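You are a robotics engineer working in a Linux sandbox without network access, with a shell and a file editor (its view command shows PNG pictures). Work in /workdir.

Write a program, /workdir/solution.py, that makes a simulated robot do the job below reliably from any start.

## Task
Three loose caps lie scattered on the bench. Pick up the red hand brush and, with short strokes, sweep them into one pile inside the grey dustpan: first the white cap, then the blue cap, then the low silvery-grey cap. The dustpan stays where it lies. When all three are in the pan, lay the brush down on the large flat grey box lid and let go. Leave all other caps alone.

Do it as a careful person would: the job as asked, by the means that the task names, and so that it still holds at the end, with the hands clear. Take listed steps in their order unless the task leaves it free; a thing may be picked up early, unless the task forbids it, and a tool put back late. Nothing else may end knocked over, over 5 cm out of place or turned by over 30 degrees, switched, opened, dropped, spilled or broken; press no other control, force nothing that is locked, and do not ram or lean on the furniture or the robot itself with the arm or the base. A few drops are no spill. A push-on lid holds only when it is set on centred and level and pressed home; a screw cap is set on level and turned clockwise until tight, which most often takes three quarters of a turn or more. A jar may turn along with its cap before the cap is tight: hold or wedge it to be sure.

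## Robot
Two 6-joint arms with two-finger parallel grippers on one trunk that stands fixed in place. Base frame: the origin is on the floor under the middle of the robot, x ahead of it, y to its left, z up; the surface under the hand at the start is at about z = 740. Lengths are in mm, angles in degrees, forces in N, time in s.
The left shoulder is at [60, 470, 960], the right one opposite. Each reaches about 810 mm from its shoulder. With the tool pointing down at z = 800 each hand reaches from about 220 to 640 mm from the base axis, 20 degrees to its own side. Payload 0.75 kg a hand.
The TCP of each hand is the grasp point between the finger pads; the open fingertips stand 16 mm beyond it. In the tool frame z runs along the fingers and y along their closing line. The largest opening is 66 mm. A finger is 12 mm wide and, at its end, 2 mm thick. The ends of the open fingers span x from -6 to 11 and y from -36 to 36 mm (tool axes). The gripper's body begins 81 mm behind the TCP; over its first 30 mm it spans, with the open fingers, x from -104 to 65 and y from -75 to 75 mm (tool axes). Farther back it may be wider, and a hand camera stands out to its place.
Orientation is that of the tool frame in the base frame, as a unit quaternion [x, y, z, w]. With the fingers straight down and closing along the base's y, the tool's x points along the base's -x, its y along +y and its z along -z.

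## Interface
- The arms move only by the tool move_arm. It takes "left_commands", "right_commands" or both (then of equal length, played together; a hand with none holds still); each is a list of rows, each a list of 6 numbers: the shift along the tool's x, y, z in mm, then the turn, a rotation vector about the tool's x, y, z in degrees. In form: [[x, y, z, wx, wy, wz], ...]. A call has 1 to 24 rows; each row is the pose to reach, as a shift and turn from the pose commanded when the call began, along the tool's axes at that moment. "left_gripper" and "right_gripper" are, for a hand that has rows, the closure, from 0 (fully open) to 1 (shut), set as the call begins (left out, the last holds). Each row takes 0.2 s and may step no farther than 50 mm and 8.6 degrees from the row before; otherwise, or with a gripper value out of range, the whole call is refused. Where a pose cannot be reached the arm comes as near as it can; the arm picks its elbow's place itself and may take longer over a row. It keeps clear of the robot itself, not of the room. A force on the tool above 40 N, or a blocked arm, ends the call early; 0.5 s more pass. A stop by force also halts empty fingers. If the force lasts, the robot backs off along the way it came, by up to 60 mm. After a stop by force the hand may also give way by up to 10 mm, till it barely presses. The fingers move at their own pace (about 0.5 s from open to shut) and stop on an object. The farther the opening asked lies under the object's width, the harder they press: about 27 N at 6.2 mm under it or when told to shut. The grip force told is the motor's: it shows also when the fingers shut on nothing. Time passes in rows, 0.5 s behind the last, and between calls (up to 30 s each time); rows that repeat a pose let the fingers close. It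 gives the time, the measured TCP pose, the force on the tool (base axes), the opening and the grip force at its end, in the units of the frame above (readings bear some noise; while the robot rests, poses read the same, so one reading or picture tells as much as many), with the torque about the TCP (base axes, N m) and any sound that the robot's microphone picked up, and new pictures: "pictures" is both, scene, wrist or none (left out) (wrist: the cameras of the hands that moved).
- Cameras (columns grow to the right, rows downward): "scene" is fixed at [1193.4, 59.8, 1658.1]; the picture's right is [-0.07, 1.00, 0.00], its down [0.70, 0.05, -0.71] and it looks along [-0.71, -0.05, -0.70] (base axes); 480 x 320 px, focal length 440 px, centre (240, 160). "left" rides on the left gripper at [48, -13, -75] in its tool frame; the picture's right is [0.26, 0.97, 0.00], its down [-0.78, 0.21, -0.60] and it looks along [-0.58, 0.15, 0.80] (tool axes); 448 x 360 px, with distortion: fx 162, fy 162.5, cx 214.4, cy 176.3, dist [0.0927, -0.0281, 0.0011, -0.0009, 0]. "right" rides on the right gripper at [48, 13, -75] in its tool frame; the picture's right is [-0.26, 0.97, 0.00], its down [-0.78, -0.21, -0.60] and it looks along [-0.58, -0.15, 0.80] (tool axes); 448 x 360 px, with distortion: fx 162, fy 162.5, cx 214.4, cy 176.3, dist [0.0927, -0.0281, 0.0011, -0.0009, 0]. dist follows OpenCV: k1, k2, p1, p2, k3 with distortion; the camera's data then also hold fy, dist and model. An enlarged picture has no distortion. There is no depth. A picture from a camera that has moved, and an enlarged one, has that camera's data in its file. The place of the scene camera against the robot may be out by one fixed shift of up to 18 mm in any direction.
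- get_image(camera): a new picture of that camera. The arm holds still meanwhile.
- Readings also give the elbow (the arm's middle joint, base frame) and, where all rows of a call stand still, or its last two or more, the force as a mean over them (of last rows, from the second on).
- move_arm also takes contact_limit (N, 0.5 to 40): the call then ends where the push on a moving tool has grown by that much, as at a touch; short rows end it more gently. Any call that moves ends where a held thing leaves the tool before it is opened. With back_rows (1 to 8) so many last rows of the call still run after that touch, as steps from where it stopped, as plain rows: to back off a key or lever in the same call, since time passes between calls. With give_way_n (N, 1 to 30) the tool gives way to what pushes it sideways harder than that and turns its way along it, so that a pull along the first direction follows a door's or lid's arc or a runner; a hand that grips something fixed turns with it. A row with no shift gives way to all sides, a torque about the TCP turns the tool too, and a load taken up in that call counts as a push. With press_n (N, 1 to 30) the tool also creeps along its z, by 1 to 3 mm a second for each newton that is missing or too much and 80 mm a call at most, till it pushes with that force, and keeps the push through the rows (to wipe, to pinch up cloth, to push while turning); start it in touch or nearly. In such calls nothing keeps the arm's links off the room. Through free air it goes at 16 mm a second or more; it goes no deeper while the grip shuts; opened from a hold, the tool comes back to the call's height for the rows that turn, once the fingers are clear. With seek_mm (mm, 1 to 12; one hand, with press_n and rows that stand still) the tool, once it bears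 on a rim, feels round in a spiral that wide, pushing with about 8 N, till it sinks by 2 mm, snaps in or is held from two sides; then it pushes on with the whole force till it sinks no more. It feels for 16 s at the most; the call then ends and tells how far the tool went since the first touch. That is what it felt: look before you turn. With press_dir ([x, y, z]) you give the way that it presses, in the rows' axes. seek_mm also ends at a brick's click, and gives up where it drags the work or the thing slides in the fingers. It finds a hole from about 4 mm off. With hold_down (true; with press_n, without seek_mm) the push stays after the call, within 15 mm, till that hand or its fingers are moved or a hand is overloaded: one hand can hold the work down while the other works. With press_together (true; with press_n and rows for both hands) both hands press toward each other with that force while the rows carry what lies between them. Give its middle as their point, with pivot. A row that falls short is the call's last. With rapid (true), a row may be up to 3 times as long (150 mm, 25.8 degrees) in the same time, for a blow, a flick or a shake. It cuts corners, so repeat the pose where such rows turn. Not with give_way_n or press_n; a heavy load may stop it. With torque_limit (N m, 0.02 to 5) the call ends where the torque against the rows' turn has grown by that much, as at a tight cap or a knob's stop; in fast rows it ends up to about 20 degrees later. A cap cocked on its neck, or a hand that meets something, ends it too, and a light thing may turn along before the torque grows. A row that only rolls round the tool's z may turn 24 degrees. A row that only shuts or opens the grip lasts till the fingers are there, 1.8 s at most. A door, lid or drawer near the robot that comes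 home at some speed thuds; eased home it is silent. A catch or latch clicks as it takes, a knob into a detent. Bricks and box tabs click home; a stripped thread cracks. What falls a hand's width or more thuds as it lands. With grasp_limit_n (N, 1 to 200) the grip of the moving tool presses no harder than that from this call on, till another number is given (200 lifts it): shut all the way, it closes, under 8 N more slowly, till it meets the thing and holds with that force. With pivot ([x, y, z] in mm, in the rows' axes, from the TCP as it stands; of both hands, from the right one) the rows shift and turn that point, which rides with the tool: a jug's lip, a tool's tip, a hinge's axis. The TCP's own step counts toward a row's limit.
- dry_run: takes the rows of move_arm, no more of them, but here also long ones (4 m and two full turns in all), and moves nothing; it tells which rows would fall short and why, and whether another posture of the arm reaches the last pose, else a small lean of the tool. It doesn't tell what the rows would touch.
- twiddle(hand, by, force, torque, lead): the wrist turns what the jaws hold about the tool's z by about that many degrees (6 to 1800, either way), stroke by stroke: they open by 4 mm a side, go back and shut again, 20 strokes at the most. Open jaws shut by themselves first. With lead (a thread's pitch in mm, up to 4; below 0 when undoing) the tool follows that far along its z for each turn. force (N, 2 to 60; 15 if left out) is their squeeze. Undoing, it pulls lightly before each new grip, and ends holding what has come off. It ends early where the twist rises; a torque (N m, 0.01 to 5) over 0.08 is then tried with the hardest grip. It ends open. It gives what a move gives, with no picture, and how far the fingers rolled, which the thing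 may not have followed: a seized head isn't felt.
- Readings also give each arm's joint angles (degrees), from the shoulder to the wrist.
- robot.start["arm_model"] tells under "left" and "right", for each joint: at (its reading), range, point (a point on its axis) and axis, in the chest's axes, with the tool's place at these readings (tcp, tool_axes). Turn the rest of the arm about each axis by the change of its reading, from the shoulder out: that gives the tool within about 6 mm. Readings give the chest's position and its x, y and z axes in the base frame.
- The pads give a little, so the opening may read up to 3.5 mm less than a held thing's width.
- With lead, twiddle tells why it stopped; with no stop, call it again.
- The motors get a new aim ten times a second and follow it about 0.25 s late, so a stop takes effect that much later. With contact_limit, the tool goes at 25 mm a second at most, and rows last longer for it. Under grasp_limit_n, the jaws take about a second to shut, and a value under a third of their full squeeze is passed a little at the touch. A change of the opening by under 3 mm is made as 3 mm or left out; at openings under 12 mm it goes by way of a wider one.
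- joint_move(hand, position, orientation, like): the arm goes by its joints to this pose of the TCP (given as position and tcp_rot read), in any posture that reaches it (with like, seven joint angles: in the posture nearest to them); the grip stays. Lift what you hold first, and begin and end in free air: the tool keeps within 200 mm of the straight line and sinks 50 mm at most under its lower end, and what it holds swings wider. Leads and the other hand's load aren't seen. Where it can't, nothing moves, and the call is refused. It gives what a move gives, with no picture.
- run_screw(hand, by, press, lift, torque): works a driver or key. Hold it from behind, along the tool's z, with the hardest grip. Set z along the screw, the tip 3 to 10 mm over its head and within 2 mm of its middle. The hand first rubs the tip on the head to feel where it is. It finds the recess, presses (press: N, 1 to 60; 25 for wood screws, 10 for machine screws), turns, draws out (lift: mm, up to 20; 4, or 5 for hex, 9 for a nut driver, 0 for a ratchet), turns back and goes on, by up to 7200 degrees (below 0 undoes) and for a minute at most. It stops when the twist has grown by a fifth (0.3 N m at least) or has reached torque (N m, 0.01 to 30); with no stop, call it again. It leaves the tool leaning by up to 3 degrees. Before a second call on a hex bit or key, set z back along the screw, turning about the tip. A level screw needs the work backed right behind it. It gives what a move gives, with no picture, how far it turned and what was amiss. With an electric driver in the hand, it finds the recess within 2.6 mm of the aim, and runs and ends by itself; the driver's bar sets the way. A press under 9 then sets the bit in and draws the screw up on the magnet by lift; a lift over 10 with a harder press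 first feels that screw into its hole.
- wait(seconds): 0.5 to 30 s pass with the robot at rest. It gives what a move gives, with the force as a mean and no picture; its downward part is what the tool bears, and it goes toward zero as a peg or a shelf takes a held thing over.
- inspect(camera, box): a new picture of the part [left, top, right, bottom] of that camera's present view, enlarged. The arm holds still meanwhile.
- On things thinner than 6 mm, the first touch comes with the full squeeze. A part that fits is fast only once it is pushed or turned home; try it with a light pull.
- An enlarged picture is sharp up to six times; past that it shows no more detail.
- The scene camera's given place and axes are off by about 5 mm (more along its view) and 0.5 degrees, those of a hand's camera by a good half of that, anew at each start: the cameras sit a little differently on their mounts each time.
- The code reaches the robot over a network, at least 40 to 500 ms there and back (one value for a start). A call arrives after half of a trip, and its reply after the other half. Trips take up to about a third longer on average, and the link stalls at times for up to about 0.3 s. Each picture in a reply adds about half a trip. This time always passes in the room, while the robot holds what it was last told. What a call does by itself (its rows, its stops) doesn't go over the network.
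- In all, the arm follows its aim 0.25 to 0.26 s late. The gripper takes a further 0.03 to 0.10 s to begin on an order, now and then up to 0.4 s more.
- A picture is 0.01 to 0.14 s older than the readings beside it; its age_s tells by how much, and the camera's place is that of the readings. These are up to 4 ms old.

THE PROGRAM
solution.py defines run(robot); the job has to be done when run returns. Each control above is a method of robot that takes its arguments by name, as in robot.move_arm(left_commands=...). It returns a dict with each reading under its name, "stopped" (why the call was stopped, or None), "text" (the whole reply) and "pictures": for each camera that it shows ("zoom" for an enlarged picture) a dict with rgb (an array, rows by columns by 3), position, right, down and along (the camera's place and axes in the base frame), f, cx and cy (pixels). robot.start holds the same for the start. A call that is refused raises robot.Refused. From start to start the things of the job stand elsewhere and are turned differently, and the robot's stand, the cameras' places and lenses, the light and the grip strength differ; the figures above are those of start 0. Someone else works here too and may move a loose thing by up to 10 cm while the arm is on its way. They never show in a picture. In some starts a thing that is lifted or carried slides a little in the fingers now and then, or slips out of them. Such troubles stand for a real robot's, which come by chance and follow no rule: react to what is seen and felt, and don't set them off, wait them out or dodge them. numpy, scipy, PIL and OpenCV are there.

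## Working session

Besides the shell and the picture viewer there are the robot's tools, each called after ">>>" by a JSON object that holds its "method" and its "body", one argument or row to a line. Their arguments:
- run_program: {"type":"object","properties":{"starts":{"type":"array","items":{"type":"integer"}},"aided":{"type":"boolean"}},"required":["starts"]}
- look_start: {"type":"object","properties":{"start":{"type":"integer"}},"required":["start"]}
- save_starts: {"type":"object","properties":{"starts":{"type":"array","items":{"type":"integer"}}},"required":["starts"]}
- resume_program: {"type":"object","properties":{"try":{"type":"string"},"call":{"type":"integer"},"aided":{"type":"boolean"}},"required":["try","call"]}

Start 0 reads:
time_s: 0.0
left_position: [345.1, 79.1, 989.0]
left_tcp_rot: [0.002, 1.0, 0.005, -0.003]
left_wrist_force: [1.0, -1.2, 0.8]
left_moment: [0.02, 0.03, 0.01]
left_gripper_width: 66.0
left_gripper_force: 0.0
left_joint angles: [53.9, 26.4, 0.0, 66.3, 0.0, 88.1, 53.7]
left_elbow: [169.9, 319.2, 1201.9]
right_position: [340.1, -243.0, 1095.8]
right_tcp_rot: [0.0, 1.0, -0.002, -0.003]
right_wrist_force: [1.0, -0.6, 0.6]
right_moment: [-0.08, 0.02, 0.02]
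right_gripper_width: 66.0
right_gripper_force: 0.0
right_joint angles: [39.0, 0.9, 0.0, 82.1, 0.0, 97.4, 39.0]
right_elbow: [110.0, -429.9, 1258.9]
chest position: [-0.1, 0.2, 960.1]
chest axes: [[1.0, -0.0002, 0.0], [0.0002, 1.0, 0.0], [0.0, 0.0, 1.0]]
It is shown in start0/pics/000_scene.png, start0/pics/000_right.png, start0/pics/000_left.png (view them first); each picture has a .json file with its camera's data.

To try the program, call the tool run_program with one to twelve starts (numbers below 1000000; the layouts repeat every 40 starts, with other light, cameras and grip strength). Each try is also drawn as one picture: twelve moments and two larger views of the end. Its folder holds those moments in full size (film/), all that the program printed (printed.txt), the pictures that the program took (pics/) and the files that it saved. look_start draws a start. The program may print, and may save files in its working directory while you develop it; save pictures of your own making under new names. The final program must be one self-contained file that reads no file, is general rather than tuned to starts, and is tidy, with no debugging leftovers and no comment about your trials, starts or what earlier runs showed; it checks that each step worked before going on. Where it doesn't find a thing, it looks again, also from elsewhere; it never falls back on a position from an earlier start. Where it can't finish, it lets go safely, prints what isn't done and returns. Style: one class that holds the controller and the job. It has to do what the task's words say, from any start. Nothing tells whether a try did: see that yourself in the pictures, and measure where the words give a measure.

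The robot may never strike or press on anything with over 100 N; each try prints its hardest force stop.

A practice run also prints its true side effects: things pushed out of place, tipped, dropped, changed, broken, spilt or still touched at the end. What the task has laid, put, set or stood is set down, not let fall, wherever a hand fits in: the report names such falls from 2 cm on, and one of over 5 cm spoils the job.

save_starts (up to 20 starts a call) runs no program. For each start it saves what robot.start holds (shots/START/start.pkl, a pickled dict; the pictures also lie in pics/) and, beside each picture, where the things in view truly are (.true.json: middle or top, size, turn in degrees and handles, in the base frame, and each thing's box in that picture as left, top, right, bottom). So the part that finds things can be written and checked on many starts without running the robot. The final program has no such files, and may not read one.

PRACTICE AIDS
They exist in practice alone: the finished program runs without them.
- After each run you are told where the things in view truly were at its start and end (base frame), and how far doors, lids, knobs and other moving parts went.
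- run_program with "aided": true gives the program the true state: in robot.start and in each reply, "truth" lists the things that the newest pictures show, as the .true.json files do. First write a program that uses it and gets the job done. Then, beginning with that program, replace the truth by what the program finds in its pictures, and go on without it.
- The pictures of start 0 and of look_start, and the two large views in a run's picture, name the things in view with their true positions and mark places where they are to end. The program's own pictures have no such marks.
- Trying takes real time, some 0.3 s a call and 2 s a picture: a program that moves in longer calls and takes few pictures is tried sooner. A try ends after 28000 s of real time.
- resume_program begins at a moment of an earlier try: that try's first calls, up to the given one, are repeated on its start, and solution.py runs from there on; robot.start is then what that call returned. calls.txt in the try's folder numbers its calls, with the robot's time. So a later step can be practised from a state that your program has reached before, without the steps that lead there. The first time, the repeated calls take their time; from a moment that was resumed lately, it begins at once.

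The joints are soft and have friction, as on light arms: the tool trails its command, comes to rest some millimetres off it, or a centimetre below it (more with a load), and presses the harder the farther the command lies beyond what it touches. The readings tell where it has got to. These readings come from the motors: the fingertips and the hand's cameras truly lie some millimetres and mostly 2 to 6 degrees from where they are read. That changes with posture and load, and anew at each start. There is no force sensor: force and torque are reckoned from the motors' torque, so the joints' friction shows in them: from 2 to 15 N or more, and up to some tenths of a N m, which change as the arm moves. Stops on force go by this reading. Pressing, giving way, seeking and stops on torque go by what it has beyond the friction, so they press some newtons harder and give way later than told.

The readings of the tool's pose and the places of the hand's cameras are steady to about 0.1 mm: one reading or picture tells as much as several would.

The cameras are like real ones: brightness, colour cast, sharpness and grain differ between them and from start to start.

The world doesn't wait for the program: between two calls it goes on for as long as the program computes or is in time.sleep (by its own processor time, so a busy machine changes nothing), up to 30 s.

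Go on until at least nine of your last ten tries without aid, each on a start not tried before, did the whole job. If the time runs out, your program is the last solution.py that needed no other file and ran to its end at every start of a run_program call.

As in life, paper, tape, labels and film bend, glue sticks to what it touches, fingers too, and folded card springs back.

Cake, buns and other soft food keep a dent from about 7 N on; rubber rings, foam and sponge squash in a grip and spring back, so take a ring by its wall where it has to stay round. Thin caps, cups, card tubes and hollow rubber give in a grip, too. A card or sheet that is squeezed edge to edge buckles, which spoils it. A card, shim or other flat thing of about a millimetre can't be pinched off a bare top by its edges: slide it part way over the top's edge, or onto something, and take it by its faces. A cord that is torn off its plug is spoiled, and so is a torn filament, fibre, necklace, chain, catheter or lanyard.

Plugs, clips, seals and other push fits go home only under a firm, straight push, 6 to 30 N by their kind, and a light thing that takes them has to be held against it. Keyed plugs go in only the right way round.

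```bash
cd /workdir; ls -laR . | head -50; cat start0/pics/*.json; nproc; python3 -V
```

```text
.:
total 16
drwxr-xr-x  4 agent agent 4096 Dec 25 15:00 .
drwxr-xr-x 22 root  root  4096 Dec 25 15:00 ..
drwxr-xr-x  2 agent agent 4096 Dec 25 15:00 pics
drwxr-xr-x  3 agent agent 4096 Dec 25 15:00 start0

./pics:
total 8
drwxr-xr-x 2 agent agent 4096 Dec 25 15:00 .
drwxr-xr-x 4 agent agent 4096 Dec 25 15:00 ..

./start0:
total 12
drwxr-xr-x 3 agent agent 4096 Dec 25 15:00 .
drwxr-xr-x 4 agent agent 4096 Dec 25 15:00 ..
drwxr-xr-x 2 agent agent 4096 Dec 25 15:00 pics

./start0/pics:
total 652
drwxr-xr-x 2 agent agent   4096 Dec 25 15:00 .
drwxr-xr-x 3 agent agent   4096 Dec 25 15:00 ..
-rw-r--r-- 1 agent agent    274 Jan  1  1970 000_left.json
-rw-r--r-- 1 agent agent 183650 Jan  1  1970 000_left.png
-rw-r--r-- 1 agent agent    278 Jan  1  1970 000_right.json
-rw-r--r-- 1 agent agent 212397 Jan  1  1970 000_right.png
-rw-r--r-- 1 agent agent    195 Jan  1  1970 000_scene.json
-rw-r--r-- 1 agent agent 247303 Jan  1  1970 000_scene.png
{"position": [296.9, 66.7, 1065.1], "right": [-0.2518, 0.9677, 0.0108], "down": [0.7815, 0.1967, 0.5921], "along": [0.5709, 0.1575, -0.8058], "f": 162.0, "cx": 214.4, "cy": 176.3, "fy": 162.5, "dist": [0.0927, -0.0281, 0.0011, -0.0009, 0], "model": "radial", "age_s": 0.095}{"position": [292.9, -229.7, 1170.5], "right": [0.2578, 0.9662, -0.0066], "down": [0.7789, -0.2037, 0.5931], "along": [0.5717, -0.1581, -0.8051], "f": 162.0, "cx": 214.4, "cy": 176.3, "fy": 162.5, "dist": [0.0927, -0.0281, 0.0011, -0.0009, 0], "model": "radial", "age_s": 0.115}{"position": [1193.4, 59.8, 1658.1], "right": [-0.0663, 0.9978, 0.0], "down": [0.7016, 0.0466, -0.711], "along": [-0.7094, -0.0472, -0.7032], "f": 439.6, "cx": 240.0, "cy": 160.0, "age_s": 0.101}2
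Python 3.13.15
```

View /workdir/start0/pics/000_scene.png

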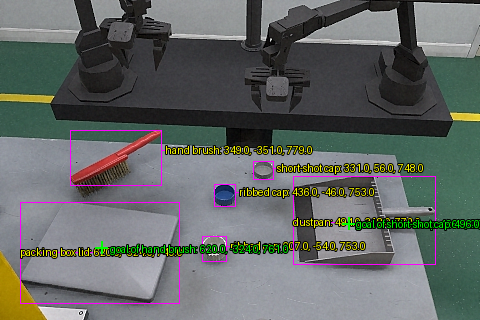

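View /workdir/start0/pics/000_right.png

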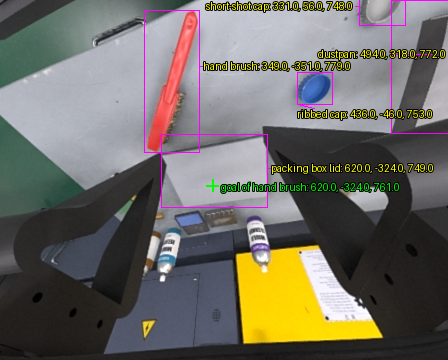

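View /workdir/start0/pics/000_left.png

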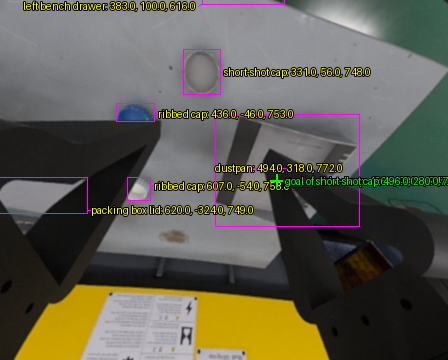

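>>> {"method": "save_starts", "body": {
  "starts": [0,1,2,3,4,5,6,7,8,9,10,11,12,13,14,15,16,17,18,19]
}}

```text
shots/0: start.pkl, pics/000_scene.true.json, pics/000_right.true.json, pics/000_left.true.json
shots/1: start.pkl, pics/000_scene.true.json, pics/000_right.true.json, pics/000_left.true.json
shots/2: start.pkl, pics/000_scene.true.json, pics/000_right.true.json, pics/000_left.true.json
shots/3: start.pkl, pics/000_scene.true.json, pics/000_right.true.json, pics/000_left.true.json
shots/4: start.pkl, pics/000_scene.true.json, pics/000_right.true.json, pics/000_left.true.json
shots/5: start.pkl, pics/000_scene.true.json, pics/000_right.true.json, pics/000_left.true.json
shots/6: start.pkl, pics/000_scene.true.json, pics/000_right.true.json, pics/000_left.true.json
shots/7: start.pkl, pics/000_scene.true.json, pics/000_right.true.json, pics/000_left.true.json
shots/8: start.pkl, pics/000_scene.true.json, pics/000_right.true.json, pics/000_left.true.json
shots/9: start.pkl, pics/000_scene.true.json, pics/000_right.true.json, pics/000_left.true.json
shots/10: start.pkl, pics/000_scene.true.json, pics/000_right.true.json, pics/000_left.true.json
shots/11: start.pkl, pics/000_scene.true.json, pics/000_right.true.json, pics/000_left.true.json
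shots/12: start.pkl, pics/000_scene.true.json, pics/000_right.true.json, pics/000_left.true.json
shots/13: start.pkl, pics/000_scene.true.json, pics/000_right.true.json, pics/000_left.true.json
shots/14: start.pkl, pics/000_scene.true.json, pics/000_right.true.json, pics/000_left.true.json
shots/15: start.pkl, pics/000_scene.true.json, pics/000_right.true.json, pics/000_left.true.json
shots/16: start.pkl, pics/000_scene.true.json, pics/000_right.true.json, pics/000_left.true.json
shots/17: start.pkl, pics/000_scene.true.json, pics/000_right.true.json, pics/000_left.true.json
shots/18: start.pkl, pics/000_scene.true.json, pics/000_right.true.json, pics/000_left.true.json
shots/19: start.pkl, pics/000_scene.true.json, pics/000_right.true.json, pics/000_left.true.json
```

>>> {"method": "look_start", "body": {
  "start": 1
}}

```text
time_s: 0.0
left_position: [327.7, 134.6, 1044.3]
left_tcp_rot: [0.001, 1.0, 0.005, -0.004]
left_wrist_force: [0.3, 0.2, -0.1]
left_moment: [0.02, 0.03, -0.04]
left_gripper_width: 65.9
left_gripper_force: 0.1
left_joint angles: [51.4, 14.2, 0.0, 74.3, 0.0, 92.2, 51.3]
left_elbow: [142.1, 367.1, 1236.0]
right_position: [426.9, -271.5, 1011.6]
right_tcp_rot: [0.0, 1.0, -0.004, -0.004]
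right_wrist_force: [-0.4, 0.2, -0.2]
right_moment: [-0.01, 0.01, -0.03]
right_gripper_width: 65.9
right_gripper_force: 0.1
right_joint angles: [28.5, 12.1, 0.0, 83.5, -0.1, 85.1, 28.4]
right_elbow: [166.1, -412.0, 1241.1]
chest position: [-0.1, 0.0, 959.9]
chest axes: [[1.0, -0.0002, 0.0], [0.0002, 1.0, 0.0], [0.0, 0.0, 1.0]]
pictures: runs/002_start1/pics/000_scene.png, runs/002_start1/pics/000_right.png, runs/002_start1/pics/000_left.png
```

>>> {"method": "save_starts", "body": {
  "starts": [20,21,22,23,24,25,26,27,28,29,30,31,32,33,34,35,36,37,38,39]
}}

```text
shots/20: start.pkl, pics/000_scene.true.json, pics/000_right.true.json, pics/000_left.true.json
shots/21: start.pkl, pics/000_scene.true.json, pics/000_right.true.json, pics/000_left.true.json
shots/22: start.pkl, pics/000_scene.true.json, pics/000_right.true.json, pics/000_left.true.json
shots/23: start.pkl, pics/000_scene.true.json, pics/000_right.true.json, pics/000_left.true.json
shots/24: start.pkl, pics/000_scene.true.json, pics/000_right.true.json, pics/000_left.true.json
shots/25: start.pkl, pics/000_scene.true.json, pics/000_right.true.json, pics/000_left.true.json
shots/26: start.pkl, pics/000_scene.true.json, pics/000_right.true.json, pics/000_left.true.json
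shots/27: start.pkl, pics/000_scene.true.json, pics/000_right.true.json, pics/000_left.true.json
shots/28: start.pkl, pics/000_scene.true.json, pics/000_right.true.json, pics/000_left.true.json
shots/29: start.pkl, pics/000_scene.true.json, pics/000_right.true.json, pics/000_left.true.json
shots/30: start.pkl, pics/000_scene.true.json, pics/000_right.true.json, pics/000_left.true.json
shots/31: start.pkl, pics/000_scene.true.json, pics/000_right.true.json, pics/000_left.true.json
shots/32: start.pkl, pics/000_scene.true.json, pics/000_right.true.json, pics/000_left.true.json
shots/33: start.pkl, pics/000_scene.true.json, pics/000_right.true.json, pics/000_left.true.json
shots/34: start.pkl, pics/000_scene.true.json, pics/000_right.true.json, pics/000_left.true.json
shots/35: start.pkl, pics/000_scene.true.json, pics/000_right.true.json, pics/000_left.true.json
shots/36: start.pkl, pics/000_scene.true.json, pics/000_right.true.json, pics/000_left.true.json
shots/37: start.pkl, pics/000_scene.true.json, pics/000_right.true.json, pics/000_left.true.json
shots/38: start.pkl, pics/000_scene.true.json, pics/000_right.true.json, pics/000_left.true.json
shots/39: start.pkl, pics/000_scene.true.json, pics/000_right.true.json, pics/000_left.true.json
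```

```bash
cd /workdir; ls shots/0 shots/0/pics; cat shots/0/pics/000_scene.true.json; echo; python3 -c "
import pickle
d=pickle.load(open('shots/0/start.pkl','rb'))
for k,v in d.items():
    if k=='pictures':
        for c,p in v.items(): print(c,{a:(b if a!='rgb' else b.shape) for a,b in p.items()})
    else: print(k,repr(v))
"
```

```text
shots/0:
pics
start.pkl

shots/0/pics:
000_left.json
000_left.png
000_left.true.json
000_right.json
000_right.png
000_right.true.json
000_scene.json
000_scene.png
000_scene.true.json
{"time_s": 0.0, "things": [{"name": "hand brush", "centre": [349.0, -351.0, 779.0], "size": [284.0, 36.0, 78.0], "yaw": -46.0, "tilt": 0, "foot_top_z": [740.0, 818.0], "handles": [[290.0, -290.0, 803.0]], "box": [70, 130, 161, 185]}, {"name": "ribbed cap", "centre": [607.0, -54.0, 753.0], "size": [58.0, 58.0, 26.0], "yaw": -121.0, "tilt": 0, "foot_top_z": [740.0, 766.0], "box": [202, 236, 226, 261]}, {"name": "dustpan", "centre": [494.0, 318.0, 772.0], "size": [343.0, 245.0, 64.0], "yaw": -87.0, "tilt": 0, "foot_top_z": [740.0, 804.0], "handles": [[489.0, 436.0, 789.0]], "box": [293, 176, 435, 264]}, {"name": "ribbed cap", "centre": [436.0, -46.0, 753.0], "size": [58.0, 58.0, 26.0], "yaw": 19.0, "tilt": 0, "foot_top_z": [740.0, 766.0], "box": [214, 184, 235, 206]}, {"name": "short-shot cap", "centre": [331.0, 56.0, 748.0], "size": [58.0, 58.0, 17.0], "yaw": 116.0, "tilt": 0, "foot_top_z": [740.0, 757.0], "box": [253, 161, 273, 179]}, {"name": "packing box lid", "centre": [620.0, -324.0, 749.0], "size": [318.0, 238.0, 18.0], "yaw": 85.0, "tilt": 0, "foot_top_z": [740.0, 758.0], "box": [20, 202, 179, 303]}, {"name": "left bench drawer", "centre": [383.0, 100.0, 616.0], "handles": [[207.0, 100.0, 640.0]], "moves": "slides", "axis": [-1.0, 0.0, 0.0], "now":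 0.0, "shut_open": [0.0, 360.0]}]}
stopped None
text 'time_s: 0.0\nleft_position: [345.1, 79.1, 989.0]\nleft_tcp_rot: [0.002, 1.0, 0.005, -0.003]\nleft_wrist_force: [1.0, -1.2, 0.8]\nleft_moment: [0.02, 0.03, 0.01]\nleft_gripper_width: 66.0\nleft_gripper_force: 0.0\nleft_joint angles: [53.9, 26.4, 0.0, 66.3, 0.0, 88.1, 53.7]\nleft_elbow: [169.9, 319.2, 1201.9]\nright_position: [340.1, -243.0, 1095.8]\nright_tcp_rot: [0.0, 1.0, -0.002, -0.003]\nright_wrist_force: [1.0, -0.6, 0.6]\nright_moment: [-0.08, 0.02, 0.02]\nright_gripper_width: 66.0\nright_gripper_force: 0.0\nright_joint angles: [39.0, 0.9, 0.0, 82.1, 0.0, 97.4, 39.0]\nright_elbow: [110.0, -429.9, 1258.9]\nchest position: [-0.1, 0.2, 960.1]\nchest axes: [[1.0, -0.0002, 0.0], [0.0002, 1.0, 0.0], [0.0, 0.0, 1.0]]'
time_s 0.0
left_position [345.1, 79.1, 989.0]
left_tcp_rot [0.002, 1.0, 0.005, -0.003]
left_wrist_force [1.0, -1.2, 0.8]
left_moment [0.02, 0.03, 0.01]
left_gripper_width 66.0
left_gripper_force 0.0
left_joint angles [53.9, 26.4, 0.0, 66.3, 0.0, 88.1, 53.7]
left_elbow [169.9, 319.2, 1201.9]
right_position [340.1, -243.0, 1095.8]
right_tcp_rot [0.0, 1.0, -0.002, -0.003]
right_wrist_force [1.0, -0.6, 0.6]
right_moment [-0.08, 0.02, 0.02]
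right_gripper_width 66.0
right_gripper_force 0.0
right_joint angles [39.0, 0.9, 0.0, 82.1, 0.0, 97.4, 39.0]
right_elbow [110.0, -429.9, 1258.9]
chest position [-0.1, 0.2, 960.1]
chest axes [[1.0, -0.0002, 0.0], [0.0002, 1.0, 0.0], [0.0, 0.0, 1.0]]
scene {'position': array([1193.4,   59.8, 1658.1]), 'right': array([-0.0663,  0.9978,  0.    ]), 'down': array([ 0.7016,  0.0466, -0.711 ]), 'along': array([-0.7094, -0.0472, -0.7032]), 'f': 439.6, 'cx': 240.0, 'cy': 160.0, 'age_s': 0.101, 'rgb': (320, 480, 3)}
right {'position': array([ 292.9, -229.7, 1170.5]), 'right': array([ 0.2578,  0.9662, -0.0066]), 'down': array([ 0.7789, -0.2037,  0.5931]), 'along': array([ 0.5717, -0.1581, -0.8051]), 'f': 162.0, 'cx': 214.4, 'cy': 176.3, 'fy': 162.5, 'dist': array([ 0.0927, -0.0281,  0.0011, -0.0009,  0.    ]), 'model': 'radial', 'age_s': 0.115, 'rgb': (360, 448, 3)}
left {'position': array([ 296.9,   66.7, 1065.1]), 'right': array([-0.2518,  0.9677,  0.0108]), 'down': array([0.7815, 0.1967, 0.5921]), 'along': array([ 0.5709,  0.1575, -0.8058]), 'f': 162.0, 'cx': 214.4, 'cy': 176.3, 'fy': 162.5, 'dist': array([ 0.0927, -0.0281,  0.0011, -0.0009,  0.    ]), 'model': 'radial', 'age_s': 0.095, 'rgb': (360, 448, 3)}
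arm_model {'left': {'at': [53.91, 26.36, 0.01, 66.28, 0.04, 88.1, 53.7], 'range': [[-175.0, 175.0], [-104.0, 70.0], [0.0, 0.0], [2.0, 178.0], [-175.0, 175.0], [-105.0, 126.0], [-175.0, 175.0]], 'point': [[60.0, 470.0, -48.0], [60.0, 470.0, 0.0], [60.0, 470.0, 0.0], [169.9, 319.3, 242.4], [287.6, 157.8, 233.2], [346.4, 77.1, 228.6], [345.6, 78.1, 123.9]], 'axis': [[0.0, 0.0, -1.0], [0.808, 0.5891, 0.0], [0.0, 0.0, 0.0], [0.808, 0.5891, 0.0], [-0.5885, 0.8072, 0.046], [0.808, 0.5891, -0.0007], [0.0081, -0.0099, 0.9999]], 'slides': [False, False, False, False, False, False, False], 'tcp': [344.9, 79.1, 28.9], 'tool_axes': [[-1.0, 0.0027, 0.0073], [0.0028, 0.9999, 0.0099], [-0.0073, 0.0099, -0.9999]]}, 'right': {'at': [39.02, 0.92, 0.0, 82.11, 0.03, 97.39, 38.99], 'range': [[-175.0, 175.0], [-104.0, 70.0], [0.0, 0.0], [2.0, 178.0], [-175.0, 175.0], [-105.0, 126.0], [-175.0, 175.0]], 'point': [[60.0, -470.0, -48.0], [60.0, -470.0, 0.0], [60.0, -470.0, 0.0], [110.0, -429.5, 299.0], [264.2, -304.5, 323.3], [341.4, -242.0, 335.4], [340.7, -242.5, 230.7]], 'axis': [[0.0, 0.0, 1.0], [-0.6296, 0.7769, 0.0], [0.0, 0.0, 0.0], [-0.6296, 0.7769, 0.0], [0.7712, 0.6249, 0.1213], [-0.6296, 0.7769, 0.0006], [-0.0061, -0.0042, -1.0]], 'slides': [False, False, False, False, False, False, False], 'tcp': [340.2, -242.9, 135.7], 'tool_axes': [[-1.0, 0.0002, 0.0053], [0.0002, 1.0, -0.0042], [-0.0053, -0.0042, -1.0]]}}
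```

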